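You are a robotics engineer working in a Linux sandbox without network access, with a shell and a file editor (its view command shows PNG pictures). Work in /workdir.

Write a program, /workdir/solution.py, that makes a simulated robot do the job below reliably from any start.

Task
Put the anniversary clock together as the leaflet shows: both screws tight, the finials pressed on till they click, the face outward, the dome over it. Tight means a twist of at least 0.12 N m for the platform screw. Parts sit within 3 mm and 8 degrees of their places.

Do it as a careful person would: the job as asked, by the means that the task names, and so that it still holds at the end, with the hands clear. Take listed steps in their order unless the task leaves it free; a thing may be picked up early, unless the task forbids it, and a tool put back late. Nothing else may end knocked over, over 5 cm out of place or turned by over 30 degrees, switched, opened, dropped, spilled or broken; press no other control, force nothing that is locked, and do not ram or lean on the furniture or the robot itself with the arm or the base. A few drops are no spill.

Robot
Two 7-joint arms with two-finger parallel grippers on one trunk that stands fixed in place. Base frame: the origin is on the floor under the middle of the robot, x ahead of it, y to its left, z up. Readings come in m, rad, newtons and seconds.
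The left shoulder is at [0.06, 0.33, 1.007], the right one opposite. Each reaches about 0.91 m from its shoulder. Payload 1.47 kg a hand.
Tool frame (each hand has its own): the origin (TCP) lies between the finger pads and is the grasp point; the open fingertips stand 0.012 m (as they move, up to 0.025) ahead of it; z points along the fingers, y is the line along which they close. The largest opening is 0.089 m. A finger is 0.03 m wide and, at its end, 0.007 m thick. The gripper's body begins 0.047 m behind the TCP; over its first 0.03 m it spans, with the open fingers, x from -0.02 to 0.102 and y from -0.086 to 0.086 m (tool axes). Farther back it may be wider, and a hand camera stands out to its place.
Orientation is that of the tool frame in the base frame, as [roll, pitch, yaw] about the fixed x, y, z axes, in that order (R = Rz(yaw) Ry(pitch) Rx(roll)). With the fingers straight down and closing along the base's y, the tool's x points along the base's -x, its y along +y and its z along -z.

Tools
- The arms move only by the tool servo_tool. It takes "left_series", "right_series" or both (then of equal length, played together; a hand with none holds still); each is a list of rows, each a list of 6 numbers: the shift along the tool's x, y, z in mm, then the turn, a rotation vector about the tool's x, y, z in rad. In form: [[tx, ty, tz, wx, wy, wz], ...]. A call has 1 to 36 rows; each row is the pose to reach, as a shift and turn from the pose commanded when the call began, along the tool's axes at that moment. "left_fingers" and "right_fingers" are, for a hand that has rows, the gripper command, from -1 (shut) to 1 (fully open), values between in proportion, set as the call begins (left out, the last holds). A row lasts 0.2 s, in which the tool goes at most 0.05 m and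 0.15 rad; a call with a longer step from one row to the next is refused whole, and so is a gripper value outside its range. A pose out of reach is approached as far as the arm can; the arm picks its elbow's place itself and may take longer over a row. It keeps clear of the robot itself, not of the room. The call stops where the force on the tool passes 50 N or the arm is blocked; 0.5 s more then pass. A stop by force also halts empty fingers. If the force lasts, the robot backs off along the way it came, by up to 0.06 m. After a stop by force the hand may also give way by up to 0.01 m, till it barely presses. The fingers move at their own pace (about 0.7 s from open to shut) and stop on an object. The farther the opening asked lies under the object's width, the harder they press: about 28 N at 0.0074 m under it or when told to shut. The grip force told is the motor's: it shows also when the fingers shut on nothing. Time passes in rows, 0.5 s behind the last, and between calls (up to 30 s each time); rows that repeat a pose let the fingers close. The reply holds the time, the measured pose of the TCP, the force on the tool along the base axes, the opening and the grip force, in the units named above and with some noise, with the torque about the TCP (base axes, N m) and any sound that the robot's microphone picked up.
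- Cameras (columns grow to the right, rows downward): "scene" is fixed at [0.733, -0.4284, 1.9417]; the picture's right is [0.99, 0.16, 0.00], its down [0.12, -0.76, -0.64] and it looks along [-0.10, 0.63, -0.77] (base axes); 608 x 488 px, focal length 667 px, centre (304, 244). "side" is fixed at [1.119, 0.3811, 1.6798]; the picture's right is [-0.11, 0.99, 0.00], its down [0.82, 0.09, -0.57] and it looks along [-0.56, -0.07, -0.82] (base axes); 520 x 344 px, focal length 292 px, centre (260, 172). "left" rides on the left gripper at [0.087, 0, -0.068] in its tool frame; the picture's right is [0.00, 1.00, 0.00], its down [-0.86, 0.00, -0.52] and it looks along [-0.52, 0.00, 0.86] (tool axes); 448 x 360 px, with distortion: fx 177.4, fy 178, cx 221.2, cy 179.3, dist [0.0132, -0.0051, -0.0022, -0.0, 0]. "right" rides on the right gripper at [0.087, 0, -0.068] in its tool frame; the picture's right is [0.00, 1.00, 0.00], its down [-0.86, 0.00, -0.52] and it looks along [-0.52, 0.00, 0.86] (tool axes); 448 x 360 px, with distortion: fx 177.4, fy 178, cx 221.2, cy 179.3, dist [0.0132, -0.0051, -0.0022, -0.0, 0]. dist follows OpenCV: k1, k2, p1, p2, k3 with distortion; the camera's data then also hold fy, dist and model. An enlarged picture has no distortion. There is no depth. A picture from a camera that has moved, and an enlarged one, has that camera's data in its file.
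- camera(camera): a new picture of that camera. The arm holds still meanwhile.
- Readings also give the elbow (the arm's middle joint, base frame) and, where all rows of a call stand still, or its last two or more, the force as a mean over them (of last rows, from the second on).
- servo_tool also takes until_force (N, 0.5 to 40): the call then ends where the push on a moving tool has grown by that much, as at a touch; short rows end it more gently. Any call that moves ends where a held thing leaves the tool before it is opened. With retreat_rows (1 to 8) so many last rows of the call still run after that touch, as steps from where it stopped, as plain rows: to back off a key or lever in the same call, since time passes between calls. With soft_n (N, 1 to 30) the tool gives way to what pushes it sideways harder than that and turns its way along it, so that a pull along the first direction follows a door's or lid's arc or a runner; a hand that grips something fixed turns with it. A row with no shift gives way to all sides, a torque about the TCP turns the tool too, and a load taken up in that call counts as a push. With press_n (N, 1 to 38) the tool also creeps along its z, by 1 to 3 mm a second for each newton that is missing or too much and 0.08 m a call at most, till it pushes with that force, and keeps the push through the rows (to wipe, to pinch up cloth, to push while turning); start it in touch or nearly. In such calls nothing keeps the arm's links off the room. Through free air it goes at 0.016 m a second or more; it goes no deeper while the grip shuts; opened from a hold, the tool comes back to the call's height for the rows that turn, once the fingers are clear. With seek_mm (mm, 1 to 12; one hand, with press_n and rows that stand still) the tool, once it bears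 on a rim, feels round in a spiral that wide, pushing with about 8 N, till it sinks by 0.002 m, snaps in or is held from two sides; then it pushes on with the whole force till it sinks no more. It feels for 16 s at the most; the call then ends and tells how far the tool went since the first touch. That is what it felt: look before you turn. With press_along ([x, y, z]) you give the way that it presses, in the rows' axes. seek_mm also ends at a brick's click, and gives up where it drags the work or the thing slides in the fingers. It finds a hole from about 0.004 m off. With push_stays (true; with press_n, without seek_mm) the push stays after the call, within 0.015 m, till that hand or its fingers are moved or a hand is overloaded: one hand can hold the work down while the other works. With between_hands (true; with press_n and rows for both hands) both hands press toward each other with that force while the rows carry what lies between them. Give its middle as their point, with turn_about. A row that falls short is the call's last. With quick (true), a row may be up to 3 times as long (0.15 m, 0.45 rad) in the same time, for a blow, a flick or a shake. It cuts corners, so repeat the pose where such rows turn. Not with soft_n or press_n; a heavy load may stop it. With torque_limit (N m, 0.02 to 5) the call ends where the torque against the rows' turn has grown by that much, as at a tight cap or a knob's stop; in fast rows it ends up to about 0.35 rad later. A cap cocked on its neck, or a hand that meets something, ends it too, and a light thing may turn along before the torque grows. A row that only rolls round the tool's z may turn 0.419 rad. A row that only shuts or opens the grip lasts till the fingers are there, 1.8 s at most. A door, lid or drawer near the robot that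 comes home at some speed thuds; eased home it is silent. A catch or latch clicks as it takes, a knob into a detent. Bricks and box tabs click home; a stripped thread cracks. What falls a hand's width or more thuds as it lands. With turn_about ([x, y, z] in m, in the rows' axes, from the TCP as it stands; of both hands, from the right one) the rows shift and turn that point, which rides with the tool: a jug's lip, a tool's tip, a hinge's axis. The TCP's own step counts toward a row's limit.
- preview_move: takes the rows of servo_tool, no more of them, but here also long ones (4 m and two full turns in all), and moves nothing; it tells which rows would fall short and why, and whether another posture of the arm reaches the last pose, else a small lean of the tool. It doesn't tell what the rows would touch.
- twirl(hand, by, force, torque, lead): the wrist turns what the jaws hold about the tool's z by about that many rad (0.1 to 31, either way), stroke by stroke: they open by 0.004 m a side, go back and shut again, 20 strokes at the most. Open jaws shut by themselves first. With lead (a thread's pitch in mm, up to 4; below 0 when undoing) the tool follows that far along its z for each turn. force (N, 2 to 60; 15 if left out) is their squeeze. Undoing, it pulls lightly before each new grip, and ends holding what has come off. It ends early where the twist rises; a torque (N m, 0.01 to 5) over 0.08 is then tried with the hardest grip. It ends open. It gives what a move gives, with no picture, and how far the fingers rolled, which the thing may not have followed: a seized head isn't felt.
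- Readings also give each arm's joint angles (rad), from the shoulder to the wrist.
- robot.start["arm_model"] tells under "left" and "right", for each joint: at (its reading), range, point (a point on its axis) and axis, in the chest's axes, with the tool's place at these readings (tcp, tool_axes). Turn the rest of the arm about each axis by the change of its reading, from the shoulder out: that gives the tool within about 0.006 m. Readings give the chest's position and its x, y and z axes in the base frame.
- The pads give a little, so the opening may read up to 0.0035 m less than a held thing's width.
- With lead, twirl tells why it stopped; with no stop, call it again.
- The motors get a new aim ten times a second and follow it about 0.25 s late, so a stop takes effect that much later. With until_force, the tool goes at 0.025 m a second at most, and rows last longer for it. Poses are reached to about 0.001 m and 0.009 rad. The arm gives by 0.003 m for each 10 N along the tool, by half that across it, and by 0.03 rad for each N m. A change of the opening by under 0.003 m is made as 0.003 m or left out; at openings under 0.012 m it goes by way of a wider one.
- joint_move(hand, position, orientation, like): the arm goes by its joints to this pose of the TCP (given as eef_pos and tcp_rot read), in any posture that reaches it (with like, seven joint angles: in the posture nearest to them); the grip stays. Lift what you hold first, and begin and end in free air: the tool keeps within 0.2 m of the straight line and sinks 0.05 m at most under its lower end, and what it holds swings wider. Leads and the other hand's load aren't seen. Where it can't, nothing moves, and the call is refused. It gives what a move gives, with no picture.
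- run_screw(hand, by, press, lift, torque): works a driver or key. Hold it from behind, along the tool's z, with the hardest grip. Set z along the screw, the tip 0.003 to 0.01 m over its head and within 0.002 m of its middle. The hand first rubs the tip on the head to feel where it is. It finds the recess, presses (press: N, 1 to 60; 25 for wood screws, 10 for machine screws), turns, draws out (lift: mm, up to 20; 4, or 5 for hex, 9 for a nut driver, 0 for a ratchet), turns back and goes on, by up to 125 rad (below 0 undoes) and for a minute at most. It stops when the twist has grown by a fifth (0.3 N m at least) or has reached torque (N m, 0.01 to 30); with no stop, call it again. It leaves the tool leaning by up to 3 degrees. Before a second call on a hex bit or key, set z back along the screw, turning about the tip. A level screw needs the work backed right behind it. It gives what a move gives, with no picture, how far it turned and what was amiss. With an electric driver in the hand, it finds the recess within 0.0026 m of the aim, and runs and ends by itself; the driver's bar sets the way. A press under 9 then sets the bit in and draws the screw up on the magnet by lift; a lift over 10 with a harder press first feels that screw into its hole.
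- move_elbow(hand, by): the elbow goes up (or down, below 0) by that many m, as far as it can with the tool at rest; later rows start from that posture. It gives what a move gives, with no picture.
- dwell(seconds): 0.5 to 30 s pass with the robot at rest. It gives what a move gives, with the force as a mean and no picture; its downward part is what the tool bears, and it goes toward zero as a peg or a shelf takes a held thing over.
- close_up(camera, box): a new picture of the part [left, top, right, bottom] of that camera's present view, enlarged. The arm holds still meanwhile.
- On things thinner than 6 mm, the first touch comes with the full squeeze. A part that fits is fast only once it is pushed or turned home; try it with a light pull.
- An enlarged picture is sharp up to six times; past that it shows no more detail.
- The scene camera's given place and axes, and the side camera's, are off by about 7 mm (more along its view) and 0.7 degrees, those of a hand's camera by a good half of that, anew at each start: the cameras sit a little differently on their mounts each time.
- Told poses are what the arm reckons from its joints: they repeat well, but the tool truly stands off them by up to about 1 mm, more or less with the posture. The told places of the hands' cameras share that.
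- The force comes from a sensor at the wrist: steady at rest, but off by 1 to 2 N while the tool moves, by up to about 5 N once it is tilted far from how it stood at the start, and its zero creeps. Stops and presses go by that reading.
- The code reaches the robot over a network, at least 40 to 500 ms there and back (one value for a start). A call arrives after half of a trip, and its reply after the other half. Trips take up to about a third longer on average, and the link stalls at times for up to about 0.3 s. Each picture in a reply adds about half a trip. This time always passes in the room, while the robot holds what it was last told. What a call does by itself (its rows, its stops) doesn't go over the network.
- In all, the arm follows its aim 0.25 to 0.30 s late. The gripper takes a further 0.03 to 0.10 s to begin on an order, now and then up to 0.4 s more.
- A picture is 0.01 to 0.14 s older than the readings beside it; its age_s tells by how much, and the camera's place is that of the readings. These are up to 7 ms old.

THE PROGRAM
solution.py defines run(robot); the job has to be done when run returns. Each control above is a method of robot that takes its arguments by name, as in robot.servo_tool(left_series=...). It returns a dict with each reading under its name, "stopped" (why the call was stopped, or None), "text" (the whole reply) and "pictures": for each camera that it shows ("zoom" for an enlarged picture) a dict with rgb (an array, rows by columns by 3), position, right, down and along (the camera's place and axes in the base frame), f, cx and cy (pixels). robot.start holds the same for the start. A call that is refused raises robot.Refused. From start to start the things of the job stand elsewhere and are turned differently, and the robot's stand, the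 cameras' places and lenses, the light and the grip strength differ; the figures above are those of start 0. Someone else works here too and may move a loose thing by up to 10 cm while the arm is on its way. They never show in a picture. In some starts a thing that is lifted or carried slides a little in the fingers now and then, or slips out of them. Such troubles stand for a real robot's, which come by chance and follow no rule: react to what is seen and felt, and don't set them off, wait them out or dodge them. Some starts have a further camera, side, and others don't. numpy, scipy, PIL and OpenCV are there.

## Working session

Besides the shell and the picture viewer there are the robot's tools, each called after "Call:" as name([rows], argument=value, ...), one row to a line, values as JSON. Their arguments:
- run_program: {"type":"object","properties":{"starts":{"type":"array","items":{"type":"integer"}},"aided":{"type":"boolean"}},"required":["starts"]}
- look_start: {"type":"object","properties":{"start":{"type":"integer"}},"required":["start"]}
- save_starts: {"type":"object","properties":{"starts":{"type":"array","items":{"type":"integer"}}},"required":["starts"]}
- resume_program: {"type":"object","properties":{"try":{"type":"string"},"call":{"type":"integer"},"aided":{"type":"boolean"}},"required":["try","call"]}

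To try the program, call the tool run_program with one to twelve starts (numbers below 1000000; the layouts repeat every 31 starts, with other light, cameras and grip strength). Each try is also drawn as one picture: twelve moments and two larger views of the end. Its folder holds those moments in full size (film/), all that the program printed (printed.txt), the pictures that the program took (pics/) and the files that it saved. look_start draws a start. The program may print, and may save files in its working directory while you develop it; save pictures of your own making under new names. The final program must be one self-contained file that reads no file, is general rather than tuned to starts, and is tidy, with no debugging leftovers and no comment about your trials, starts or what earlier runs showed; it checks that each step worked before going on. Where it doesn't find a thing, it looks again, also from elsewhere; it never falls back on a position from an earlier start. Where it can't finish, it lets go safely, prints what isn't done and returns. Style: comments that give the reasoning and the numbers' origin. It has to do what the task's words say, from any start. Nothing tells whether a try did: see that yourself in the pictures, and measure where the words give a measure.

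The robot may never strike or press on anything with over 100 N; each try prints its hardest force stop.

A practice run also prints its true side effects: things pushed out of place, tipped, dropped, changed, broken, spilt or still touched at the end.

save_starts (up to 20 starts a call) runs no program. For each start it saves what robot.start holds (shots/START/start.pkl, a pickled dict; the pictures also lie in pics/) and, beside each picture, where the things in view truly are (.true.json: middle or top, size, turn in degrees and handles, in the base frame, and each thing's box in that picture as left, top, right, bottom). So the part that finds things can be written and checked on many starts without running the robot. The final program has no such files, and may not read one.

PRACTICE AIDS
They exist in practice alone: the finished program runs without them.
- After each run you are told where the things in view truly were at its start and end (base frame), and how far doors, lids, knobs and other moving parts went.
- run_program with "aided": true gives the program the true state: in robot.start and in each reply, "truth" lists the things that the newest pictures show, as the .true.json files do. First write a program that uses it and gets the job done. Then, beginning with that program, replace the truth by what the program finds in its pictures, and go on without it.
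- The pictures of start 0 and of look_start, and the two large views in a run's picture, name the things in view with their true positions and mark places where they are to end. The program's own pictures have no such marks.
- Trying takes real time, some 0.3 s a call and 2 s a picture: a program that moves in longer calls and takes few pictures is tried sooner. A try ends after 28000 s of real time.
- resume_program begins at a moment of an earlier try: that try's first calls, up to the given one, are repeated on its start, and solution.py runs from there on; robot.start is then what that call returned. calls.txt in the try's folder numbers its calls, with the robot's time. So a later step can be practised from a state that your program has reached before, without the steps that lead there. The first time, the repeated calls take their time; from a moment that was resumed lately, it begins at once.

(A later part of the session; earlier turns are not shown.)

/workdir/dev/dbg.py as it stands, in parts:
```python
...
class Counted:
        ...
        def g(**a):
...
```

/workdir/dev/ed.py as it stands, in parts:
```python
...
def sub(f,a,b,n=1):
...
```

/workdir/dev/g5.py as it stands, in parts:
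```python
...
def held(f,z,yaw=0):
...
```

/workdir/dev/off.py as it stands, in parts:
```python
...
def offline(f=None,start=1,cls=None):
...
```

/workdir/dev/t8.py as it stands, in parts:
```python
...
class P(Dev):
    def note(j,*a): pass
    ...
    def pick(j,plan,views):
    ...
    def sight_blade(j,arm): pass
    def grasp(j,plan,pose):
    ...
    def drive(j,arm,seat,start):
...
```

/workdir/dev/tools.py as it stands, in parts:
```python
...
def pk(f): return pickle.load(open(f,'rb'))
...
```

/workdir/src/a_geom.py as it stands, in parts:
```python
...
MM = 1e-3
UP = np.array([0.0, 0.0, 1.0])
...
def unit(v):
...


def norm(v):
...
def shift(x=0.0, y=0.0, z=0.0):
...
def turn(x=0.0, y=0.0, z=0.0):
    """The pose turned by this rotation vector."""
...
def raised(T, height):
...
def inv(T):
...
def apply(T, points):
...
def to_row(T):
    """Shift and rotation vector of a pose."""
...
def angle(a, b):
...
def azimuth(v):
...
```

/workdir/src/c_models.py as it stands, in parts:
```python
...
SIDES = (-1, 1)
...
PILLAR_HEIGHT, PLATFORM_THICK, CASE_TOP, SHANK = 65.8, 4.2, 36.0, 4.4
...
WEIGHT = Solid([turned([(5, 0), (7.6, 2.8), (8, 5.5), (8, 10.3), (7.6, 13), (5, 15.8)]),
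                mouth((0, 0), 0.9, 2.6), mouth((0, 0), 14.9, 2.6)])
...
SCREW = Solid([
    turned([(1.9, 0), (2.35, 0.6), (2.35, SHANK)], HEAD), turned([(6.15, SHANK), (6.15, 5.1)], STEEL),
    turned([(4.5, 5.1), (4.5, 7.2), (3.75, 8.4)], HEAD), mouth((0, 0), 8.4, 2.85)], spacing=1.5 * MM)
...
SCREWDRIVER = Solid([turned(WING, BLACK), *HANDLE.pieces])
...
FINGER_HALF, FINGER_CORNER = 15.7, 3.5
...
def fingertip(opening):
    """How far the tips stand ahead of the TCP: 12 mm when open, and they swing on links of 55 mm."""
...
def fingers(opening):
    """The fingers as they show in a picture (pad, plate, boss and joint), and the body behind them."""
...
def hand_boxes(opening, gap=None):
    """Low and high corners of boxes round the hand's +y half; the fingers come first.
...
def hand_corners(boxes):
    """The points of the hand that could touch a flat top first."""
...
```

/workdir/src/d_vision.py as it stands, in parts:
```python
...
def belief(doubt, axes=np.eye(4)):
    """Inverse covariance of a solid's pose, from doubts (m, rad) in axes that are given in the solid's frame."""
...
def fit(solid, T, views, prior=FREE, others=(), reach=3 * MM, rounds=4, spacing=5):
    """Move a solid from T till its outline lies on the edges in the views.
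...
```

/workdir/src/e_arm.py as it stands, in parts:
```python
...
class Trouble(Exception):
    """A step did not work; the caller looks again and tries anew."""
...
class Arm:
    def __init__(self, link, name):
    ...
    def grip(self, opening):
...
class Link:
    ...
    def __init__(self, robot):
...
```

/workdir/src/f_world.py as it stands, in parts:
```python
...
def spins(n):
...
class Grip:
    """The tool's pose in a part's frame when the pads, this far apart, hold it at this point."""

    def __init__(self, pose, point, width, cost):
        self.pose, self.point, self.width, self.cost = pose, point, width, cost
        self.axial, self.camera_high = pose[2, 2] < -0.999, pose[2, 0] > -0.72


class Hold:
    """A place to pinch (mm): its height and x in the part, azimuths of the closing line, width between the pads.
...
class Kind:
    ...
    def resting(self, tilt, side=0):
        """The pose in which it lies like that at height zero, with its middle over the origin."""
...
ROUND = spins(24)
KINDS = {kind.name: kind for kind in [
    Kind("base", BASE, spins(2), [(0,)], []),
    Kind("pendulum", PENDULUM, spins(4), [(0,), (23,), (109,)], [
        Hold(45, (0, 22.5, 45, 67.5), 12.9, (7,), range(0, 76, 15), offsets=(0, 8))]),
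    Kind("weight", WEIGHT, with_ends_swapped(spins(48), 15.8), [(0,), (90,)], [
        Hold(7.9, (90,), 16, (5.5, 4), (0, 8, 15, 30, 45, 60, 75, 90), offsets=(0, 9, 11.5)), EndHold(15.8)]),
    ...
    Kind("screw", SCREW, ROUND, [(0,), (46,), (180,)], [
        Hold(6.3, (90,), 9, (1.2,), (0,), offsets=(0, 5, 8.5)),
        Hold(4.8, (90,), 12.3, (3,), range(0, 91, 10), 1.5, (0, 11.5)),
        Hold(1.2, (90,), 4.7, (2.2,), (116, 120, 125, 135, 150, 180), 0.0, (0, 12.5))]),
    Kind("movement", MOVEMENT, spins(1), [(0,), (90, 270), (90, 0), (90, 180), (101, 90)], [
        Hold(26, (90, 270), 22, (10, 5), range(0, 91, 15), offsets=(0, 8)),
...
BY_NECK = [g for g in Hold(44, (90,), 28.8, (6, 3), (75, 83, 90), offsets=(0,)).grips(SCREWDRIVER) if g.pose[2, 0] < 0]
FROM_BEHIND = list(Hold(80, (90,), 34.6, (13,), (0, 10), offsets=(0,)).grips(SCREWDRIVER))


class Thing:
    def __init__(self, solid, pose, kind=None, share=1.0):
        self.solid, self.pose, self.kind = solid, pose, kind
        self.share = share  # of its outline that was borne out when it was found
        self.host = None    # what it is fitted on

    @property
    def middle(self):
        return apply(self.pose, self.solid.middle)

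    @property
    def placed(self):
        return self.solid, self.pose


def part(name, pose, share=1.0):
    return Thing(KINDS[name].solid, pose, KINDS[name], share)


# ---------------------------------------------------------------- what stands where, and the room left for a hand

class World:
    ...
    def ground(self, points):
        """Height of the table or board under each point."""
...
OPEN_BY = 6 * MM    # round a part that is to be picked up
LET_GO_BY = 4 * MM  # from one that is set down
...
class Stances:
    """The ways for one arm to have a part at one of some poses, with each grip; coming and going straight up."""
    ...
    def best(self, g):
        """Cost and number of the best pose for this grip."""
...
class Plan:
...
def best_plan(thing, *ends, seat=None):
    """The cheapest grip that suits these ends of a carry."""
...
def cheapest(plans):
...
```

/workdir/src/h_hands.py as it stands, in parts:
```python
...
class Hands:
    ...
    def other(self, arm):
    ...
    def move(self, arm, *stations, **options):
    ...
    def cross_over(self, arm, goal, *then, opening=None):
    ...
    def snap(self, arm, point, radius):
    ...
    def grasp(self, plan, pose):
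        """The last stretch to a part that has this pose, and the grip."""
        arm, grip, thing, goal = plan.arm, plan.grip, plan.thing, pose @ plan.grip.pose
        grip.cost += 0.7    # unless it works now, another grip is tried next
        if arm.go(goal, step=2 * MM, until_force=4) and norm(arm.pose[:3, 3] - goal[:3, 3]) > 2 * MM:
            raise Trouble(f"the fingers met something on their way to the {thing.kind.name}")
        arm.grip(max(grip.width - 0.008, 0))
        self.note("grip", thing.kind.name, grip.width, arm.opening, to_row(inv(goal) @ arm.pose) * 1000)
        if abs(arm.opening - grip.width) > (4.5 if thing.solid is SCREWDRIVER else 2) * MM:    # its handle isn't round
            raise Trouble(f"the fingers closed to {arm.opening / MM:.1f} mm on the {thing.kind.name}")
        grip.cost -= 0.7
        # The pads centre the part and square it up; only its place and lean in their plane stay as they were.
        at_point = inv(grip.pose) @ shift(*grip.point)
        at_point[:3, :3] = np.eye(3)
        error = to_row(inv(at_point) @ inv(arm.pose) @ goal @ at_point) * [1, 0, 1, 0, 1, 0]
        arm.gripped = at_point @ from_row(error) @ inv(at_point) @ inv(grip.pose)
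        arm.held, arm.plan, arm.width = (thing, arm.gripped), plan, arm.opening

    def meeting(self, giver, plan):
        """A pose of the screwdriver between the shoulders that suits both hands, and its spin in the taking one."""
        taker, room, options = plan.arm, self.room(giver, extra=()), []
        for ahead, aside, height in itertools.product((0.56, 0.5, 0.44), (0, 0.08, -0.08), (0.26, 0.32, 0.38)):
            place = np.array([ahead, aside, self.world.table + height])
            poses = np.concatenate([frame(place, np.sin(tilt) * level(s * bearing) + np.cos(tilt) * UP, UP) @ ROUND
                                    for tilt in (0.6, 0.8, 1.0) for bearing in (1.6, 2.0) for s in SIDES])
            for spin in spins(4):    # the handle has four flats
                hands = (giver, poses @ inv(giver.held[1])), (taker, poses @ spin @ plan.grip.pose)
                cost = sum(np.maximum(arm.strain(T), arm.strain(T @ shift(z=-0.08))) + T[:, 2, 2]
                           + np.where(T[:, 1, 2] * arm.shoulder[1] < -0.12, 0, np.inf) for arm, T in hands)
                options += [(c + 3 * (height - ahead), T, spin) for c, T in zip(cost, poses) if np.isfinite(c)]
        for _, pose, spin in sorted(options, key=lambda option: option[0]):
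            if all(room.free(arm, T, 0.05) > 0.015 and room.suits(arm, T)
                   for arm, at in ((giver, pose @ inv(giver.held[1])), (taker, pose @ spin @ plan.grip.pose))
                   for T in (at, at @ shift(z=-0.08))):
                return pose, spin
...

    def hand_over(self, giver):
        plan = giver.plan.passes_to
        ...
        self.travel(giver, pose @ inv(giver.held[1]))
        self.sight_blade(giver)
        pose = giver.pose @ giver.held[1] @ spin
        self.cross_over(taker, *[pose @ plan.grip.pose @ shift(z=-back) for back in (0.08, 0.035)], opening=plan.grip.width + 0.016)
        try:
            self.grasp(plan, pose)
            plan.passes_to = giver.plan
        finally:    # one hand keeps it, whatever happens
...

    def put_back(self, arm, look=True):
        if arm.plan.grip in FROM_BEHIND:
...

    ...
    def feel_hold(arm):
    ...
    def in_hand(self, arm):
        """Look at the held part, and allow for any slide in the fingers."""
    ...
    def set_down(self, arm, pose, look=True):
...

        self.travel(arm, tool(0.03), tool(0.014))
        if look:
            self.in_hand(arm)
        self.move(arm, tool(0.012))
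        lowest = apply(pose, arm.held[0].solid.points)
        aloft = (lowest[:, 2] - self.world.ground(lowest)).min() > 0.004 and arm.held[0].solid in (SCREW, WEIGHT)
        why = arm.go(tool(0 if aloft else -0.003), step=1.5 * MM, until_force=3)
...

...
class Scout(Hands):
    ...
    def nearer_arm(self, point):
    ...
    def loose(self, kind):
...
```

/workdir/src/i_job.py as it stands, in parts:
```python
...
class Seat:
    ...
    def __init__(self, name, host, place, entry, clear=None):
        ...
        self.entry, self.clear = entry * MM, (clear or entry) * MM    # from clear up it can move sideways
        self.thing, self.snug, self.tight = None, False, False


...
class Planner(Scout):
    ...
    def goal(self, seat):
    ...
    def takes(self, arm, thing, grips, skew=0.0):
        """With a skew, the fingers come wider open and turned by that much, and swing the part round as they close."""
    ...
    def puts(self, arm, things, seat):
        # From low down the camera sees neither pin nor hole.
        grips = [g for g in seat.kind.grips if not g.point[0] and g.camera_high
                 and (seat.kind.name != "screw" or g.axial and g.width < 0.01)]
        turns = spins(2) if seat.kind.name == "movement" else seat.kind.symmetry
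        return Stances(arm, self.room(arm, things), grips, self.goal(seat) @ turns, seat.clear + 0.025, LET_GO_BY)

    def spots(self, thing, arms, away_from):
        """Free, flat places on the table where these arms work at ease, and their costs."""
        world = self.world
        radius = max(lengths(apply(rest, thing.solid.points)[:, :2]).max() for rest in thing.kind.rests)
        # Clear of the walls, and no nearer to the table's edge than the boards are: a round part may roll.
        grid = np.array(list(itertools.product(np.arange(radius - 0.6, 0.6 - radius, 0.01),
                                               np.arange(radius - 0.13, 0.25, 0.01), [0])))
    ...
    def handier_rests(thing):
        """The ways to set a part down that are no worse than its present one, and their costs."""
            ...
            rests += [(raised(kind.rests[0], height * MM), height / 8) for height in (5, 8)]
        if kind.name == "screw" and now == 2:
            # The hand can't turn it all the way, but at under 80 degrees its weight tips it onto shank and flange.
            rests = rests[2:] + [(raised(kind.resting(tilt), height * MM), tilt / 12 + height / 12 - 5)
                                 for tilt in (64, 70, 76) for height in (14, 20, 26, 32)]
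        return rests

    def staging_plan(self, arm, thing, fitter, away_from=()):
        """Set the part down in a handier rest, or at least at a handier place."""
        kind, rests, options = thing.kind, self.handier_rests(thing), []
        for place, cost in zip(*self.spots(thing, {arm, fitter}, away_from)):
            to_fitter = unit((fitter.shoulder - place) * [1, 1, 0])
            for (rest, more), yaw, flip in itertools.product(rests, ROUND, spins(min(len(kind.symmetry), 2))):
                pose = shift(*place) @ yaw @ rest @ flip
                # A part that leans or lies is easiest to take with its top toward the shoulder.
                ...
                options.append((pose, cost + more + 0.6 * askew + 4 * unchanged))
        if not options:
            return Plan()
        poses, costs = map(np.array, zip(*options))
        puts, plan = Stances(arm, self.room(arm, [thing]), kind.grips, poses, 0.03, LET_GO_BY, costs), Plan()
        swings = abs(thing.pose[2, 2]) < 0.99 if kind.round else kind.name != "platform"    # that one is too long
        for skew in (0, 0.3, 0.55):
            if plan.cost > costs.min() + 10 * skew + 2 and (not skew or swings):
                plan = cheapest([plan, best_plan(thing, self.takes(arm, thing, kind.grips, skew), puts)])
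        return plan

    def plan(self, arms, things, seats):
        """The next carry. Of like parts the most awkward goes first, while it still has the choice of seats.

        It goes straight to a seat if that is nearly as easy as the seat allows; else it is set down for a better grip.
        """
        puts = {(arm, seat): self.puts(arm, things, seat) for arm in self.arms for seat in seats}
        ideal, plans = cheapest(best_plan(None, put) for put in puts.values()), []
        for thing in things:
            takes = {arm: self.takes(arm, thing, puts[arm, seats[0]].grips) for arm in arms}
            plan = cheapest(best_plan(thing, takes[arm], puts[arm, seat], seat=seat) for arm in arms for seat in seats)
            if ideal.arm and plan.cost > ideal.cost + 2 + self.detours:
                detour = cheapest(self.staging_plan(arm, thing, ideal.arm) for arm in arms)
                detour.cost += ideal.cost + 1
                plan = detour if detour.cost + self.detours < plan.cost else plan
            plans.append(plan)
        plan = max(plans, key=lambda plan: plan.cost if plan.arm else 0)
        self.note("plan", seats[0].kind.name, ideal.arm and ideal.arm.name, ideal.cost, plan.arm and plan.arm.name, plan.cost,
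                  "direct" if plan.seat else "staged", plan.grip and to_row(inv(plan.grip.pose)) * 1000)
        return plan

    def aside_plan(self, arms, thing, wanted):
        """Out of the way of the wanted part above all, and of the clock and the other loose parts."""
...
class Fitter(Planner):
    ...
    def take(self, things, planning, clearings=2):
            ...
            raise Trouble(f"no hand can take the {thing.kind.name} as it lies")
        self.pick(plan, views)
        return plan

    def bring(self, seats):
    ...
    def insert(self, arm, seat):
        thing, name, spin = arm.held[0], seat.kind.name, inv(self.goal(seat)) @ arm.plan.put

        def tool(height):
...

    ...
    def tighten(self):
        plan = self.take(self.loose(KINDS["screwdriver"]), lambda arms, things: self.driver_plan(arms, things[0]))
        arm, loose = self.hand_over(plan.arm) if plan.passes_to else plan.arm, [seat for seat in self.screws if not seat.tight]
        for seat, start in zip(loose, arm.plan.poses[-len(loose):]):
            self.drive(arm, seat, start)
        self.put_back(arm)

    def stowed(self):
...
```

```bash
cd /workdir; cp -r src /tmp/src_054; grep -n "BOARD_THICK =\|^PLINTH\|^ROD\|^FINGER\|^SCREW =\|SHANK" src/c_models.py | cut -c1-200; cat dev/ed.py; cat > /tmp/p1.py <<'EOF'
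exec(open('/workdir/dev/ed.py').read())
sub('f_world','''        Hold(6.3, (90,), 9, (1.2,), (0,), offsets=(0, 5, 8.5)),
        Hold(4.8, (90,), 12.3, (3,), range(0, 91, 10), 1.5, (0, 11.5)),
        Hold(1.2, (90,), 4.7, (2.2,), (116, 120, 125, 135, 150, 180), 0.0, (0, 12.5))]),
''','''        Hold(4.6, (90,), 12.3, (2,), (0,), offsets=(0, 6, 11.5)),    # by the flange: the pads would climb over the head
        Hold(4.8, (90,), 12.3, (3,), range(10, 91, 10), 1.5, (0, 11.5)),
        Hold(1.2, (90,), 4.7, (2.2,), (125, 135, 150, 180), 0.0, (0, 12.5))]),
''')
sub('f_world','''FROM_BEHIND = list(Hold(80, (90,), 34.6, (13,), (0, 10), offsets=(0,)).grips(SCREWDRIVER))
''','''FROM_BEHIND = list(Hold(80, (90,), 34.6, (13,), (0, 10), offsets=(0,)).grips(SCREWDRIVER))

# Nor can one hand turn over a screw that stands on its head. It takes the outer 2.6 mm of the shank, and the
# other hand's tips go midway between there and the flange's far side.
BY_SHANK = [g for g in Hold(1.2, (90,), 4.7, (1.2, 0.8, 0.4), (150, 165, 180), offsets=(0, 11.5)).grips(SCREW)
            if apply(g.pose, hand_corners(hand_boxes(g.width)))[:, 2].max() < 2.8 * MM]
BY_FLANGE = list(Hold(4.6, (90,), 12.3, (1.2,), (0,), offsets=(0,)).grips(SCREW))


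def rough_grips(thing, floor):
    """Pinches of a part just as it lies, from all sides and as deep as the floor allows; for when its holds are blocked."""
    points = apply(thing.pose, thing.solid.cloud)
    for yaw, lean, offset in itertools.product(ROUND, (0, 0.25, -0.25, 0.5, -0.5), (0, 7, -7, 12, -12)):
        T = shift(*thing.middle) @ yaw @ turn(y=np.pi + lean) @ shift(x=offset * MM)
        x, y, _ = apply(inv(T), points).T
        y = y[np.abs(x) < FINGER_HALF * MM]
        width = round(np.ptp(y), 3)
        T = T @ shift(0, (y.min() + y.max()) / 2, -fingertip(width))
        depth = min((apply(T, hand_corners(hand_boxes(width)))[:, 2].min() - floor - MM) / np.cos(lean), 6 * MM)
        if depth > 0 and width < 0.07:
            yield Grip(inv(thing.pose) @ T @ shift(z=depth), thing.solid.middle, width,
                       4 + abs(lean) + (offset / 16) ** 2 + 30 * width, rough=True)
''')
sub('f_world','''    def __init__(self, pose, point, width, cost):
        self.pose, self.point, self.width, self.cost = pose, point, width, cost
''','''    def __init__(self, pose, point, width, cost, rough=False):
        self.pose, self.point, self.width, self.cost = pose, point, width, cost
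        self.rough = rough    # the part may turn anyhow as the fingers close
''')
sub('h_hands','''        arm.grip(max(grip.width - 0.008, 0))
        self.note("grip", thing.kind.name, grip.width, arm.opening, to_row(inv(goal) @ arm.pose) * 1000)
''','''        arm.grip(0 if grip.rough else max(grip.width - 0.008, 0))
        self.note("grip", thing.kind.name, grip.width, arm.opening, to_row(inv(goal) @ arm.pose) * 1000)
        if grip.rough:
            grip.width = max(arm.opening, 4 * MM)
''')
sub('h_hands','''        """A pose of the screwdriver between the shoulders that suits both hands, and its spin in the taking one."""
        taker, room, options = plan.arm, self.room(giver, extra=()), []
''','''        """A pose of the held part between the shoulders that suits both hands, and its spin in the taking one."""
        taker, room, options = plan.arm, self.room(giver, extra=()), []
        tilts, bearings = ((0.6, 0.8, 1.0), (1.6, 2.0)) if plan.thing.solid is SCREWDRIVER else ((1.57,), (1.3, 1.57, 1.85))
''')
sub('h_hands','''for tilt in (0.6, 0.8, 1.0) for bearing in (1.6, 2.0) for s in SIDES])
            for spin in spins(4):    # the handle has four flats''','''for tilt in tilts for bearing in bearings for s in SIDES])
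            for spin in spins(4):    # the driver's handle has four flats''')
sub('h_hands','''        self.sight_blade(giver)
        pose = giver.pose @ giver.held[1] @ spin
        self.cross_over(taker, *[pose @ plan.grip.pose @ shift(z=-back) for back in (0.08, 0.035)], opening=plan.grip.width + 0.016)
        try:
            self.grasp(plan, pose)
''','''        (self.sight_blade if plan.thing.solid is SCREWDRIVER else self.feel_hold)(giver)
        pose = giver.pose @ giver.held[1] @ spin
        self.cross_over(taker, *[pose @ plan.grip.pose @ shift(z=-back) for back in (0.08, 0.035)], opening=plan.grip.width + 0.016)
        try:
            self.grasp(plan, self.sight_offer(plan, pose) if plan.thing.solid is SCREW else pose)
''')
sub('h_hands','''    def put_back(self, arm, look=True):''','''    def sight_offer(self, plan, pose):
        """The two arms disagree by a millimetre or two, so the taking hand looks at the screw from two sides."""
        arm, giver, views = plan.arm, self.other(plan.arm), []
        for aside, back, opening in ((-0.06, 0.03, 0.04), (0, 0.008, 0.02)):
            self.move(arm, pose @ plan.grip.pose @ shift(aside, 0, -back), opening=opening, step=0.015)
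            views.append(self.snap(arm, apply(pose, SCREW.middle), 0.014))
        prior, behind = belief([0.002] * 3 + [0.03, 0.03, 1e-3]), [(fingers(giver.opening), giver.pose)]
        seen, share = max((fit(SCREW, pose @ shift(*np.multiply(off, 1.2 * MM)), views, prior, behind, 1.5 * MM)
                           for off in [np.zeros(3), *np.eye(3), *-np.eye(3)]), key=lambda fitted: fitted[1])
        self.note("offer", plan.thing, seen, views, share, to_row(inv(pose) @ seen) * 1000)
        if share < 0.4:
            raise Trouble("the screw does not show in the other hand")
        pose = shift(*apply(seen, plan.grip.point) - apply(pose, plan.grip.point)) @ pose
        self.move(arm, pose @ plan.grip.pose @ shift(z=-0.008), opening=plan.grip.width + OPEN_BY)
        return pose

    def put_back(self, arm, look=True):''')
sub('h_hands','''        if look:
            self.in_hand(arm)
''','''        if look and not arm.plan.grip.rough:
            self.in_hand(arm)
''')
sub('h_hands','''.min() > 0.004 and arm.held[0].solid in (SCREW, WEIGHT)''','''.min() > 0.004 and arm.held[0].solid is WEIGHT''')
sub('i_job','''        grips = [g for g in seat.kind.grips if not g.point[0] and g.camera_high
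                 and (seat.kind.name != "screw" or g.axial and g.width < 0.01)]''','''        grips = [g for g in seat.kind.grips if not g.point[0] and g.camera_high and (seat.kind.name != "screw" or g.axial)]''')
sub('i_job','''        if kind.name == "screw" and now == 2:
            # The hand can't turn it all the way, but at under 80 degrees its weight tips it onto shank and flange.
            rests = rests[2:] + [(raised(kind.resting(tilt), height * MM), tilt / 12 + height / 12 - 5)
                                 for tilt in (64, 70, 76) for height in (14, 20, 26, 32)]
        return rests

    def staging_plan(self, arm, thing, fitter, away_from=()):
        """Set the part down in a handier rest, or at least at a handier place."""
        kind, rests, options = thing.kind, self.handier_rests(thing), []
        for place, cost in zip(*self.spots(thing, {arm, fitter}, away_from)):
            to_fitter = unit((fitter.shoulder - place) * [1, 1, 0])
            for (rest, more), yaw, flip in itertools.product(rests, ROUND, spins(min(len(kind.symmetry), 2))):
''','''        return rests

    def layings(self, arm, thing, grips, rests, fitter, away_from):
        """The stances for setting a part down on a free spot, in one of these rests."""
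        options = [(thing.pose, np.inf)]
        for place, cost in zip(*self.spots(thing, {arm, fitter}, away_from)):
            to_fitter = unit((fitter.shoulder - place) * [1, 1, 0])
            for (rest, more), yaw, flip in itertools.product(rests, ROUND, spins(min(len(thing.kind.symmetry), 2))):
''')
sub('i_job','''        if not options:
            return Plan()
        poses, costs = map(np.array, zip(*options))
        puts, plan = Stances(arm, self.room(arm, [thing]), kind.grips, poses, 0.03, LET_GO_BY, costs), Plan()
        swings = abs(thing.pose[2, 2]) < 0.99 if kind.round else kind.name != "platform"    # that one is too long
        for skew in (0, 0.3, 0.55):
            if plan.cost > costs.min() + 10 * skew + 2 and (not skew or swings):
                plan = cheapest([plan, best_plan(thing, self.takes(arm, thing, kind.grips, skew), puts)])
        return plan
''','''        poses, costs = map(np.array, zip(*options))
        return Stances(arm, self.room(arm, [thing]), grips, poses, 0.03, LET_GO_BY, costs)

    def staging_plan(self, arm, thing, fitter, away_from=()):
        """Set the part down in a handier rest, or at least at a handier place."""
        kind, plan = thing.kind, Plan()
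        if thing.solid is SCREW and thing.pose[2, 2] < -0.9 and not away_from:
            plan = best_plan(thing, self.takes(arm, thing, BY_SHANK))
            plan.passes_to = best_plan(thing, self.layings(self.other(arm), thing, BY_FLANGE, [(kind.rests[0], 0)], fitter, ()))
            plan.cost += plan.passes_to.cost
        puts = self.layings(arm, thing, kind.grips, self.handier_rests(thing), fitter, away_from)
        swings = abs(thing.pose[2, 2]) < 0.99 if kind.round else kind.name != "platform"    # that one is too long
        for skew in (0, 0.3, 0.55):
            if plan.cost > puts.bound.min() + 10 * skew + 2 and (not skew or swings):
                plan = cheapest([plan, best_plan(thing, self.takes(arm, thing, kind.grips, skew), puts)])
        if plan.cost > 12 and thing.solid.radius < 0.06:
            plan = cheapest([plan, self.rough_plan(arm, thing, fitter, away_from)])
        return cheapest([Plan(), plan])

    def rough_plan(self, arm, thing, fitter, away_from):
        """Get hold of a part anyhow, and bring it into the open."""
        points = apply(thing.pose, thing.solid.points)
        grips = [grip for floor in set(self.world.ground(points)) for grip in rough_grips(thing, floor)]
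        if not grips:
            return Plan()
        as_it_lies = shift(*-thing.middle[:2], MM - points[:, 2].min()) @ thing.pose
        return best_plan(thing, Stances(arm, self.room(arm, [thing]), grips, thing.pose[None], 0.04, OPEN_BY),
                         self.layings(arm, thing, grips, [(as_it_lies, 3)], fitter, away_from))
''')
sub('i_job','''        self.pick(plan, views)
        return plan
''','''        self.pick(plan, views)
        return self.hand_over(plan.arm).plan if plan.passes_to else plan
''')
sub('i_job','''        arm, loose = self.hand_over(plan.arm) if plan.passes_to else plan.arm, [seat for seat in self.screws if not seat.tight]
        for seat, start in zip(loose, arm.plan.poses[-len(loose):]):
            self.drive(arm, seat, start)
        self.put_back(arm)
''','''        loose = [seat for seat in self.screws if not seat.tight]
        for seat, start in zip(loose, plan.poses[-len(loose):]):
            self.drive(plan.arm, seat, start)
        self.put_back(plan.arm)
''')
EOF
python /tmp/p1.py; ls runs/054_start3/*.pkl | tail -8; ls runs/054_start17/*screw*.pkl | head -5; ls runs/054_start1/*face* | head; cat dev/t8.py
```

```text
5:ROD, ROD_TOP, PLINTH, LEDGE = 42.0, 95.4, 25.5, 16.3
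7:PILLAR_HEIGHT, PLATFORM_THICK, CASE_TOP, SHANK = 65.8, 4.2, 36.0, 4.4
8:BOARD_THICK = 8 * MM
12:RODS = Solid([piece for s in SIDES for piece in (
16:ROD_END = Solid([turned([(4, SHANK - 0.2), (4, SHANK - 0.1)], STEEL), mouth((0, 0), SHANK - 0.1, 2.65)])
37:SCREW = Solid([
38:    turned([(1.9, 0), (2.35, 0.6), (2.35, SHANK)], HEAD), turned([(6.15, SHANK), (6.15, 5.1)], STEEL),
114:FINGER_HALF, FINGER_CORNER = 15.7, 3.5
115:FINGER_END = 4.5 * MM    # from a pad's face to the middle of its finger's flat end
import re
def sub(f,a,b,n=1):
    f=f if f.endswith('.py') else f+'.py'
    s=open('/workdir/src/'+f).read(); assert s.count(a)>=1,(f,a); assert n==0 or s.count(a)==n,(f,a,s.count(a)); open('/workdir/src/'+f,'w').write(s.replace(a,b))
runs/054_start3/s0719_screw1.pkl
runs/054_start3/s0729_screw1.pkl
runs/054_start3/s0828_screw1.pkl
runs/054_start3/s0934_screw1.pkl
runs/054_start3/s1126_screw1.pkl
runs/054_start3/s1293_screw1.pkl
runs/054_start3/s1462_screw1.pkl
runs/054_start3/s1661_screw1.pkl
runs/054_start17/n0982_examine_screw0.pkl
runs/054_start17/n0982_examine_screw1.pkl
runs/054_start17/n0987_lastlook_screw0.pkl
runs/054_start17/n0996_inhand_screw0.pkl
runs/054_start17/n1008_examine_screw0.pkl
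runs/054_start1/n0923_examine_face0.jpg
runs/054_start1/n0923_examine_face0.pkl
runs/054_start1/n0923_examine_face1.jpg
runs/054_start1/n0923_examine_face1.pkl
runs/054_start1/n1038_examine_face0.jpg
runs/054_start1/n1038_examine_face0.pkl
runs/054_start1/n1038_examine_face1.jpg
runs/054_start1/n1038_examine_face1.pkl
runs/054_start1/n1158_examine_face0.jpg
runs/054_start1/n1158_examine_face0.pkl
# offline planning over saved survey states
import warnings; warnings.simplefilter('ignore')
exec(open('/workdir/dev/off.py').read()); VERBOSE=0
tilt=lambda T:np.degrees(angle(T[:3,2],UP))
class P(Dev):
    def note(j,*a): pass
    def examine(j,arm,thing):
        T=j.vantage(arm,thing.middle,thing.solid.radius); j.travel(arm,T,opening=FULL_OPENING); return []
    def pick(j,plan,views):
        j.last=plan; G=plan.taken@plan.grip.pose; j.travel(plan.arm,backed(G,.04),G,backed(G,.04),opening=plan.grip.width+plan.spare+.01); plan.arm.grip(plan.grip.width); plan.arm.held=plan.thing,inv(plan.grip.pose); plan.arm.plan=plan
    def sight_blade(j,arm): pass
    def grasp(j,plan,pose):
        plan.arm.go(pose@plan.grip.pose); plan.arm.grip(plan.grip.width); plan.arm.held=plan.thing,inv(plan.grip.pose); plan.arm.plan=plan
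    def carry(j,arm,pose,h):
        G=pose@inv(arm.held[1]); j.travel(arm,raised(G,h),G,raised(G,.04)); arm.held=None
    def set_down(j,arm,pose,look=True):
        p=j.last; th=p.thing; j.carry(arm,pose,.03)
        if th.solid is SCREWDRIVER and pose is p.taken: return
        print(' %s %s%.1f(t%.0f>%.0f h%.0f %s)'%(th.kind.name[:6],arm.name[0],p.cost,tilt(th.pose),tilt(pose),1000*(apply(pose,th.solid.points)[:,2].min()-j.world.ground(pose[:3,3])),(pose[:2,3]*1000).round()),end='')
        th.pose=pose; m=th.middle
        if th.solid is SCREW and 55<tilt(pose)<85: th.pose=shift(m[0],m[1],j.world.ground(m))@turn(z=azimuth(-pose[:3,2]))@th.kind.rests[1]
        elif th.solid is WEIGHT: th.pose=raised(pose,j.world.ground(m)-apply(pose,th.solid.points)[:,2].min())
    def insert(j,arm,seat):
        p=j.last; j.carry(arm,p.put,seat.clear+.025)
        if p.cost>3: print(' %s %s%.1f'%(seat.kind.name[:4],arm.name[0],p.cost),end='')
        p.thing.pose=p.put; p.thing.host=j.host(seat); seat.thing=p.thing
    def measure_host(j,*a): pass
    def aim_at(j,*a): pass
    def search_seats(j,*a): pass
    def press_home(j,seat): seat.snug=True
    def run_down(j,seat): seat.snug=True
    def drive(j,arm,seat,start):
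        if seat is j.screws[0]: print(' drv %s%.1f'%(arm.name[0],j.last.cost),end='')
        held=arm.held; j.carry(arm,start,.04); arm.held=held; seat.tight=True
_route=route
def route(arm,room,goal,opening):
    try: return _route(arm,room,goal,opening)
    except Trouble:
        print('\n  ROUTE',arm.name,'held',arm.held and arm.held[0].kind.name,[f.name for f in traceback.extract_stack()[-6:-2]])
        for T,q in((arm.pose,arm.reading('joint angles')),(goal,arm.posture(goal))):
            o=[]
            for h in np.arange(0,.3,.02):
                q=None if q is None else arm.solve(raised(T,h),q); o.append('%.0f%s'%(1000*room.free(arm,raised(T,h),opening),'x' if q is None else ''))
            print('   ',(T[:3,3]*1000).round(),'z',T[:3,2],'tw %.1f'%arm.twist(T),'q',arm.posture(T),' '.join(o))
        raise
def sim(j,skip=()):
    out=[]
    for words,act in iter(lambda:next(j.undone(),None),None):
        out.append(words)
        if out.count(words)>5: print(' LOOP',words,end=''); return
        try: act()
        except Trouble as t:
            for a in j.arms: a.held=None
            print(' **%s: %s**'%(words,t),end=''); pickle.dump(j.state(),open('/tmp/fail_%d_%s.pkl'%(s,words.split()[2]),'wb'))
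            if 'tighten' in words:
                for q in j.screws: q.tight=True
                continue
            if 'fit' not in words: return
            seat=act.args[0][0]; L=j.loose(seat.kind); th=L[0] if L else part(seat.kind.name,np.eye(4)); print((th.middle*1000).round(),'t%.0f'%tilt(th.pose),end='')
            th.pose=j.goal(seat); th.host=j.host(seat); seat.thing=th
def with_truth_rest(j,s):
    for p in j.world.parts:
        x=min([x for x in truth(s) if NAMES.get(x['name'])==p.kind.name],key=lambda x:norm(p.middle-x['centre']),default=None)
        if not x or p.solid is SCREWDRIVER or norm(p.middle-x['centre'])>.015: continue
        if p.kind.name=='screw' and x['tilt'] in(0,180): p.pose=shift(*x['centre'][:2],j.world.ground(x['centre']))@p.kind.rests[2*bool(x['tilt'])]
        elif x['tilt']==0: p.pose=upright(p.pose); p.pose=shift(*(np.array(x['centre'])-p.middle)*[0,0,1])@p.pose if p.kind.name in('face','platform') else p.pose
if __name__=='__main__':
  for s in map(int,sys.argv[1:]):
    j=offline('/workdir/dev/states/%d.pkl'%s,s,P); with_truth_rest(j,s); t0=time.time(); print(s,end=':'); sim(j); print('  %.0fs'%(time.time()-t0),flush=True)
```

```bash
cd /workdir; export OMP_NUM_THREADS=1 OPENBLAS_NUM_THREADS=1; python - <<'EOF'
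s=open('dev/t8.py').read()
s=s.replace("    def sight_blade(j,arm): pass\n","    def sight_blade(j,arm): pass\n    def feel_hold(j,arm): pass\n    def sight_offer(j,plan,pose): print(' FLIP',end=''); return pose\n")
s=s.replace("        if th.solid is SCREW and 55<tilt(pose)<85: th.pose=shift(m[0],m[1],j.world.ground(m))@turn(z=azimuth(-pose[:3,2]))@th.kind.rests[1]\n        elif","        if p.grip.rough: print('ROUGH',end='')\n        if")
open('dev/t8.py','w').write(s)
EOF
cat > /tmp/c1.py <<'EOF'
import warnings; warnings.simplefilter('ignore')
exec(open('/workdir/dev/off.py').read())
print(len(BY_SHANK),[(to_row(inv(g.pose))*1000).round(0) for g in BY_SHANK][:12],len(BY_FLANGE))
for f,s,nm in(('/workdir/runs/054_start3/s0729_screw1.pkl',3,'screw'),('/workdir/runs/054_start1/n0923_examine_face0.pkl',1,'face')):
    j=offline(f,s)
    if nm=='screw':
        g=sorted(glob.glob('/workdir/runs/054_start3/n07*examine_screw0.pkl')); print(g); d=pk(g[-1]); j=offline(g[-1],s)
    else: d=pk(f)
    th=min(j.loose(KINDS[nm]),key=lambda t:norm(t.pose-d['T0'])); th.pose=d['T']; print(nm,th.middle,th.pose[:3,:3])
    seats=[q for q in j.seats if q.kind.name==nm and not q.thing]
    t0=time.time(); p=j.plan(j.arms,[th],seats); print(p.cost,p.grip and p.grip.rough,time.time()-t0)
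    if nm=='face':
        print('goal',j.goal(seats[0]))
        for a in j.arms:
            puts=j.puts(a,[th],seats[0]); takes=j.takes(a,th,puts.grips)
            print(a.name,[(int(np.degrees(angle(g.pose[:3,2],-UP))),'%.1f/%.1f'%(takes.best(i)[0],puts.best(i)[0])) for i,g in enumerate(puts.grips) if np.isfinite(min(takes.best(i)[0],puts.best(i)[0]))])
EOF
python /tmp/c1.py; grep -n "face\|TROUBLE" runs/054_start1/log.txt | sed -n 1,20p | cut -c1-220
```

```text
28 [array([ 11.,   0.,  22.,   0., 262.,   0.]), array([ 11.,   0.,  23.,   0., 262.,   0.]), array([ 11.,   0.,  23.,   0., 262.,   0.]), array([ -11.,    0.,   23.,    0., -524.,    0.]), array([ -11.,    0.,   23.,    0., -524.,    0.]), array([ 0.,  0., 22.,  0.,  0.,  0.]), array([ 0.,  0., 23.,  0.,  0.,  0.]), array([ 0.,  0., 23.,  0.,  0.,  0.]), array([12.,  0., 22.,  0.,  0.,  0.]), array([12.,  0., 23.,  0.,  0.,  0.]), array([12.,  0., 23.,  0.,  0.,  0.]), array([-12.,   0.,  22.,   0.,   0.,   0.])] 1
['/workdir/runs/054_start3/n0727_examine_screw0.pkl']
screw [ 0.58 -0.31  0.75] [[ 0.    1.   -0.04]
 [-0.77  0.03  0.64]
 [ 0.64  0.03  0.76]]
#0 t=1082 plan screw None inf None inf staged None
inf None 0.21803855895996094
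face [0.76 0.31 0.78] [[-0.  1.  0.]
 [-1. -0.  0.]
 [ 0. -0.  1.]]
#0 t=1386 plan face left 0.5872 left 9.3702 staged [   0.      0.01   47.19 3141.25    0.48   -0.04]
9.37020792322133 True 1.3718020915985107
goal [[ 0.27 -0.96 -0.    0.62]
 [ 0.96  0.27  0.    0.03]
 [-0.   -0.    1.    0.84]
 [ 0.    0.    0.    1.  ]]
left [(0, '0.4/inf'), (0, '0.4/inf'), (0, '0.3/inf'), (0, '0.3/inf'), (44, '0.2/inf'), (44, '0.2/inf'), (44, '0.2/inf'), (44, '0.2/inf'), (44, '0.2/inf'), (44, '0.2/inf'), (15, '0.1/inf'), (15, '0.1/inf'), (15, '0.1/inf'), (15, '0.1/inf'), (15, '0.1/inf'), (15, '0.1/inf'), (45, 'inf/2.4'), (45, 'inf/2.4'), (45, 'inf/2.0'), (45, 'inf/1.7'), (45, 'inf/2.4'), (45, 'inf/2.4'), (29, '0.2/inf'), (29, '0.2/inf'), (29, '0.2/inf'), (29, '0.2/inf'), (29, '0.2/inf'), (29, '0.2/inf'), (0, 'inf/0.8'), (0, 'inf/0.8'), (0, 'inf/0.8'), (0, 'inf/0.8'), (0, 'inf/0.7'), (0, 'inf/0.0'), (44, 'inf/1.7'), (44, 'inf/1.7'), (44, 'inf/1.7'), (44, 'inf/1.7'), (44, 'inf/1.2'), (44, 'inf/1.0'), (15, 'inf/1.5'), (15, 'inf/0.8'), (15, 'inf/1.5'), (15, 'inf/1.5'), (15, 'inf/1.1'), (15, 'inf/0.2'), (29, 'inf/1.6'), (29, 'inf/1.6'), (29, 'inf/1.6'), (29, 'inf/1.6'), (29, 'inf/1.3'), (29, 'inf/0.7'), (44, '0.2/inf'), (44, '0.2/inf'), (44, '0.2/inf'), (45, 'inf/2.4'), (45, 'inf/1.7'), (45, 'inf/2.4'), (59, '0.3/inf'), (59, '0.3/inf'), (59, '0.3/inf'), (44, 'inf/1.7'), (44, 'inf/1.7'), (44, 'inf/1.0'), (59, 'inf/1.8'), (59, 'inf/1.8'), (59, 'inf/1.1')]
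right [(0, 'inf/1.1'), (0, 'inf/1.1'), (0, 'inf/1.0'), (0, 'inf/0.4'), (0, 'inf/1.0'), (0, 'inf/1.0'), (29, 'inf/1.7'), (29, 'inf/1.7'), (29, 'inf/1.4'), (29, 'inf/0.8'), (29, 'inf/1.7'), (29, 'inf/1.7'), (15, 'inf/1.7'), (15, 'inf/1.0'), (15, 'inf/1.2'), (15, 'inf/0.3'), (15, 'inf/1.7'), (15, 'inf/1.7'), (45, 'inf/1.8'), (45, 'inf/1.8'), (45, 'inf/1.4'), (45, 'inf/1.1'), (45, 'inf/1.8'), (45, 'inf/1.8'), (0, 'inf/1.0'), (0, 'inf/1.0'), (0, 'inf/0.9'), (0, 'inf/0.9'), (0, 'inf/0.9'), (0, 'inf/0.3'), (44, 'inf/1.7'), (44, 'inf/1.7'), (44, 'inf/1.7'), (44, 'inf/1.7'), (44, 'inf/1.3'), (44, 'inf/1.1'), (15, 'inf/1.6'), (15, 'inf/0.9'), (15, 'inf/1.6'), (15, 'inf/1.6'), (15, 'inf/1.1'), (15, 'inf/0.2'), (29, 'inf/1.7'), (29, 'inf/1.7'), (29, 'inf/1.7'), (29, 'inf/1.7'), (29, 'inf/1.4'), (29, 'inf/0.7'), (45, 'inf/1.8'), (45, 'inf/1.1'), (45, 'inf/1.8'), (75, 'inf/1.9'), (75, 'inf/1.9'), (75, 'inf/1.2'), (44, 'inf/1.7'), (44, 'inf/1.7'), (44, 'inf/1.1'), (59, 'inf/1.8'), (59, 'inf/1.8'), (59, 'inf/1.2')]
27:      face [765. 315. 776.] t2
525:#914 t=1376 step fit the face (1 to go)
526:#914 t=1376 plan face left 0.5872 left 1.008 direct [  -19.87     0.      59.25 -2081.73  2081.73  -274.06]
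529:#923 t=1386 examine face [763.9 314.7 775.5] tilt 0.0 0.7907
530:#923 t=1386 plan face left 0.5872 None inf staged None
531:#923 t=1386 plan face left 0.5872 None inf staged None
532:#923 t=1386 plan face left 0.5872 None inf staged None
534:#923 t=1386 plan face left 0.5872 None inf staged None
536:#923 t=1386 plan face left 0.5872 None inf staged None
538:#923 t=1386 plan face left 0.5872 None inf staged None
540:TROUBLE no hand can take the face as it lies ['work', 'bring', 'take']
541:#925 t=1395 step fit the face (1 to go)
553:      face [766. 315. 776.] t2
563:#1026 t=1468 plan face left 0.5866 left 1.0003 direct [  -19.87     0.      59.25 -2081.73  2081.73  -274.06]
568:#1038 t=1486 examine face [763.9 314.8 775.4] tilt 0.0 0.8271
569:#1038 t=1486 plan face left 0.5866 None inf staged None
570:#1038 t=1486 plan face left 0.5866 None inf staged None
571:#1038 t=1486 plan face left 0.5866 None inf staged None
573:#1038 t=1486 plan face left 0.5866 None inf staged None
575:#1038 t=1486 plan face left 0.5866 None inf staged None
```

```bash
cd /workdir; export OMP_NUM_THREADS=1 OPENBLAS_NUM_THREADS=1; cat > /tmp/p2.py <<'EOF'
exec(open('/workdir/dev/ed.py').read())
sub('i_job','''        self.thing, self.snug, self.tight = None, False, False
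''','''        self.release = SHANK * MM - 0.6 * MM if name == "screw" else 0.0    # a screw is let go before it is in
        self.thing, self.snug, self.tight = None, False, False
''')
sub('i_job','''        turns = spins(2) if seat.kind.name == "movement" else seat.kind.symmetry
        return Stances(arm, self.room(arm, things), grips, self.goal(seat) @ turns, seat.clear + 0.025, LET_GO_BY)
''','''        turns = spins(2) if seat.kind.name == "movement" else seat.kind.symmetry
        poses, costs = raised(self.goal(seat), seat.release) @ turns, 0.0
        if seat.kind.name == "movement":
            # It fits either way round; but with its front turned right away, the wrist can't bring the face round to it.
            for face in self.loose(KINDS["face"]):
                away = unit((poses[0, :3, 3] - self.nearer_arm(face.middle).shoulder) * [1, 1, 0])
                costs = np.where(-poses[:, :3, 1] @ away > 0.7, np.inf, 0)
        return Stances(arm, self.room(arm, things), grips, poses, seat.clear + 0.025, LET_GO_BY, costs)
''')
sub('i_job','''seat.kind.name, inv(self.goal(seat)) @ arm.plan.put
''','''seat.kind.name, inv(raised(self.goal(seat), seat.release)) @ arm.plan.put
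''')
EOF
python /tmp/p2.py; sed -i "s/p.thing.pose=p.put; p.thing.host/p.thing.pose=raised(p.put,-seat.release); p.thing.host/" dev/t8.py
cat > /tmp/c1.py <<'EOF'
import warnings; warnings.simplefilter('ignore')
exec(open('/workdir/dev/off.py').read())
for f,s in(('/workdir/runs/054_start3/n0727_examine_screw0.pkl',3),('/workdir/runs/054_start10/n0625_examine_screw0.pkl',10),('/workdir/runs/054_start17/n0982_examine_screw0.pkl',17)):
    if not glob.glob(f): print('no',f); continue
    j=offline(f,s); d=pk(f); nm='screw'
    th=min(j.loose(KINDS[nm]),key=lambda t:norm(t.pose-d['T0'])); th.pose=d['T']; print(nm,th.middle,th.pose[:3,2])
    seats=[q for q in j.seats if q.kind.name==nm and not q.thing]
    t0=time.time(); p=j.plan(j.arms,[th],seats); print(p.cost,p.grip and p.grip.rough,p.grip and p.grip.width,p.passes_to and p.passes_to.put[:3,3],time.time()-t0)
print(j.arms[0].model['range'])
EOF
python /tmp/c1.py; ls runs/054_start10/n06[23]*; python dev/t8.py 0 2 & python dev/t8.py 8 9; wait
```

```text
screw [ 0.58 -0.31  0.75] [-0.04  0.64  0.76]
#0 t=1082 plan screw right 0.7272 None inf staged None
inf None None None 1.575268268585205
screw [ 0.67 -0.08  0.74] [-0.88  0.22  0.42]
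#0 t=833 plan screw left 0.7248 right 12.9426 staged [  -12.92     4.13    23.63  1017.03  1926.32 -1031.18]
12.94259098492951 True 0.01 None 1.3331854343414307
screw [ 0.54 -0.1   0.74] [-0.  0. -1.]
#0 t=920 plan screw left 0.7239 right 4.7762 staged [11.5  0.  22.2  0.   0.   0. ]
4.776231278929211 False 0.0047 [0.63 0.21 0.74] 1.3368356227874756
[[-3.05  3.05]
 [-2.02  2.06]
 [-3.05  3.05]
 [-0.05  3.16]
 [-3.05  3.05]
 [-1.66  3.11]
 [-3.05  3.05]]
runs/054_start10/n0625_examine_screw0.jpg
runs/054_start10/n0625_examine_screw0.pkl
runs/054_start10/n0625_examine_screw1.jpg
runs/054_start10/n0625_examine_screw1.pkl
runs/054_start10/n0630_examine_screw0.jpg
runs/054_start10/n0630_examine_screw0.pkl
runs/054_start10/n0630_examine_screw1.jpg
runs/054_start10/n0630_examine_screw1.pkl
runs/054_start10/n0630_examine_screw2.jpg
runs/054_start10/n0630_examine_screw2.pkl
0: platfo l5.9(t8>0 h0 [394. 879.]) screw l9.5(t180>180 h0 [650. 434.]) screw l8.8(t180>180 h0 [591. 503.]) screw l8.8(t180>180 h0 [649. 448.]) screw l8.8(t180>180 h0 [577. 517.]) screw l8.8(t180>180 h0 [614. 454.]) LOOP fit the screw (2 to go)  72s
8: platfo l6.7(t0>0 h0 [663. 421.]) **fit the screw (2 to go): no place where the hands can meet**[ 718. -371.  744.] t180 screw r2.7(t0>0 h0 [565. -41.]) dome r3.1(t0>0 h0 [783.  -8.]) drv l3.2 moveme r2.9(t0>0 h0 [623. -33.]) finial r5.8(t90>90 h0 [617. -42.]) finial r5.8(t90>90 h0 [579. -59.]) fini r3.1  139s
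2: **fit the screw (2 to go): no place where the hands can meet**[579. -91. 744.] t180 screw r2.1(t0>0 h0 [573. -18.]) drv l2.9 finial r6.6(t91>90 h0 [634.  -9.]) fini r4.5 finial r6.5(t90>90 h0 [634.  -9.]) finial l5.2(t90>90 h0 [671. 417.]) finial l5.0(t90>90 h0 [671. 409.]) fini l3.3  130s
9: weight l6.1(t89>90 h0 [588. -32.]) weig r3.3 platfo l8.7(t0>0 h0 [655. 461.]) **fit the screw (2 to go): no place where the hands can meet**[ 745. -365.  744.] t0 **fit the screw (1 to go): no place where the hands can meet**[ 593. -372.  744.] t180 drv l3.6 finial r6.4(t91>90 h0 [581. -39.]) fini r3.1 dome r2.0(t0>0 h0 [ 654. -429.]) finial r6.3(t91>90 h0 [591. -39.]) fini r3.1  217s
```

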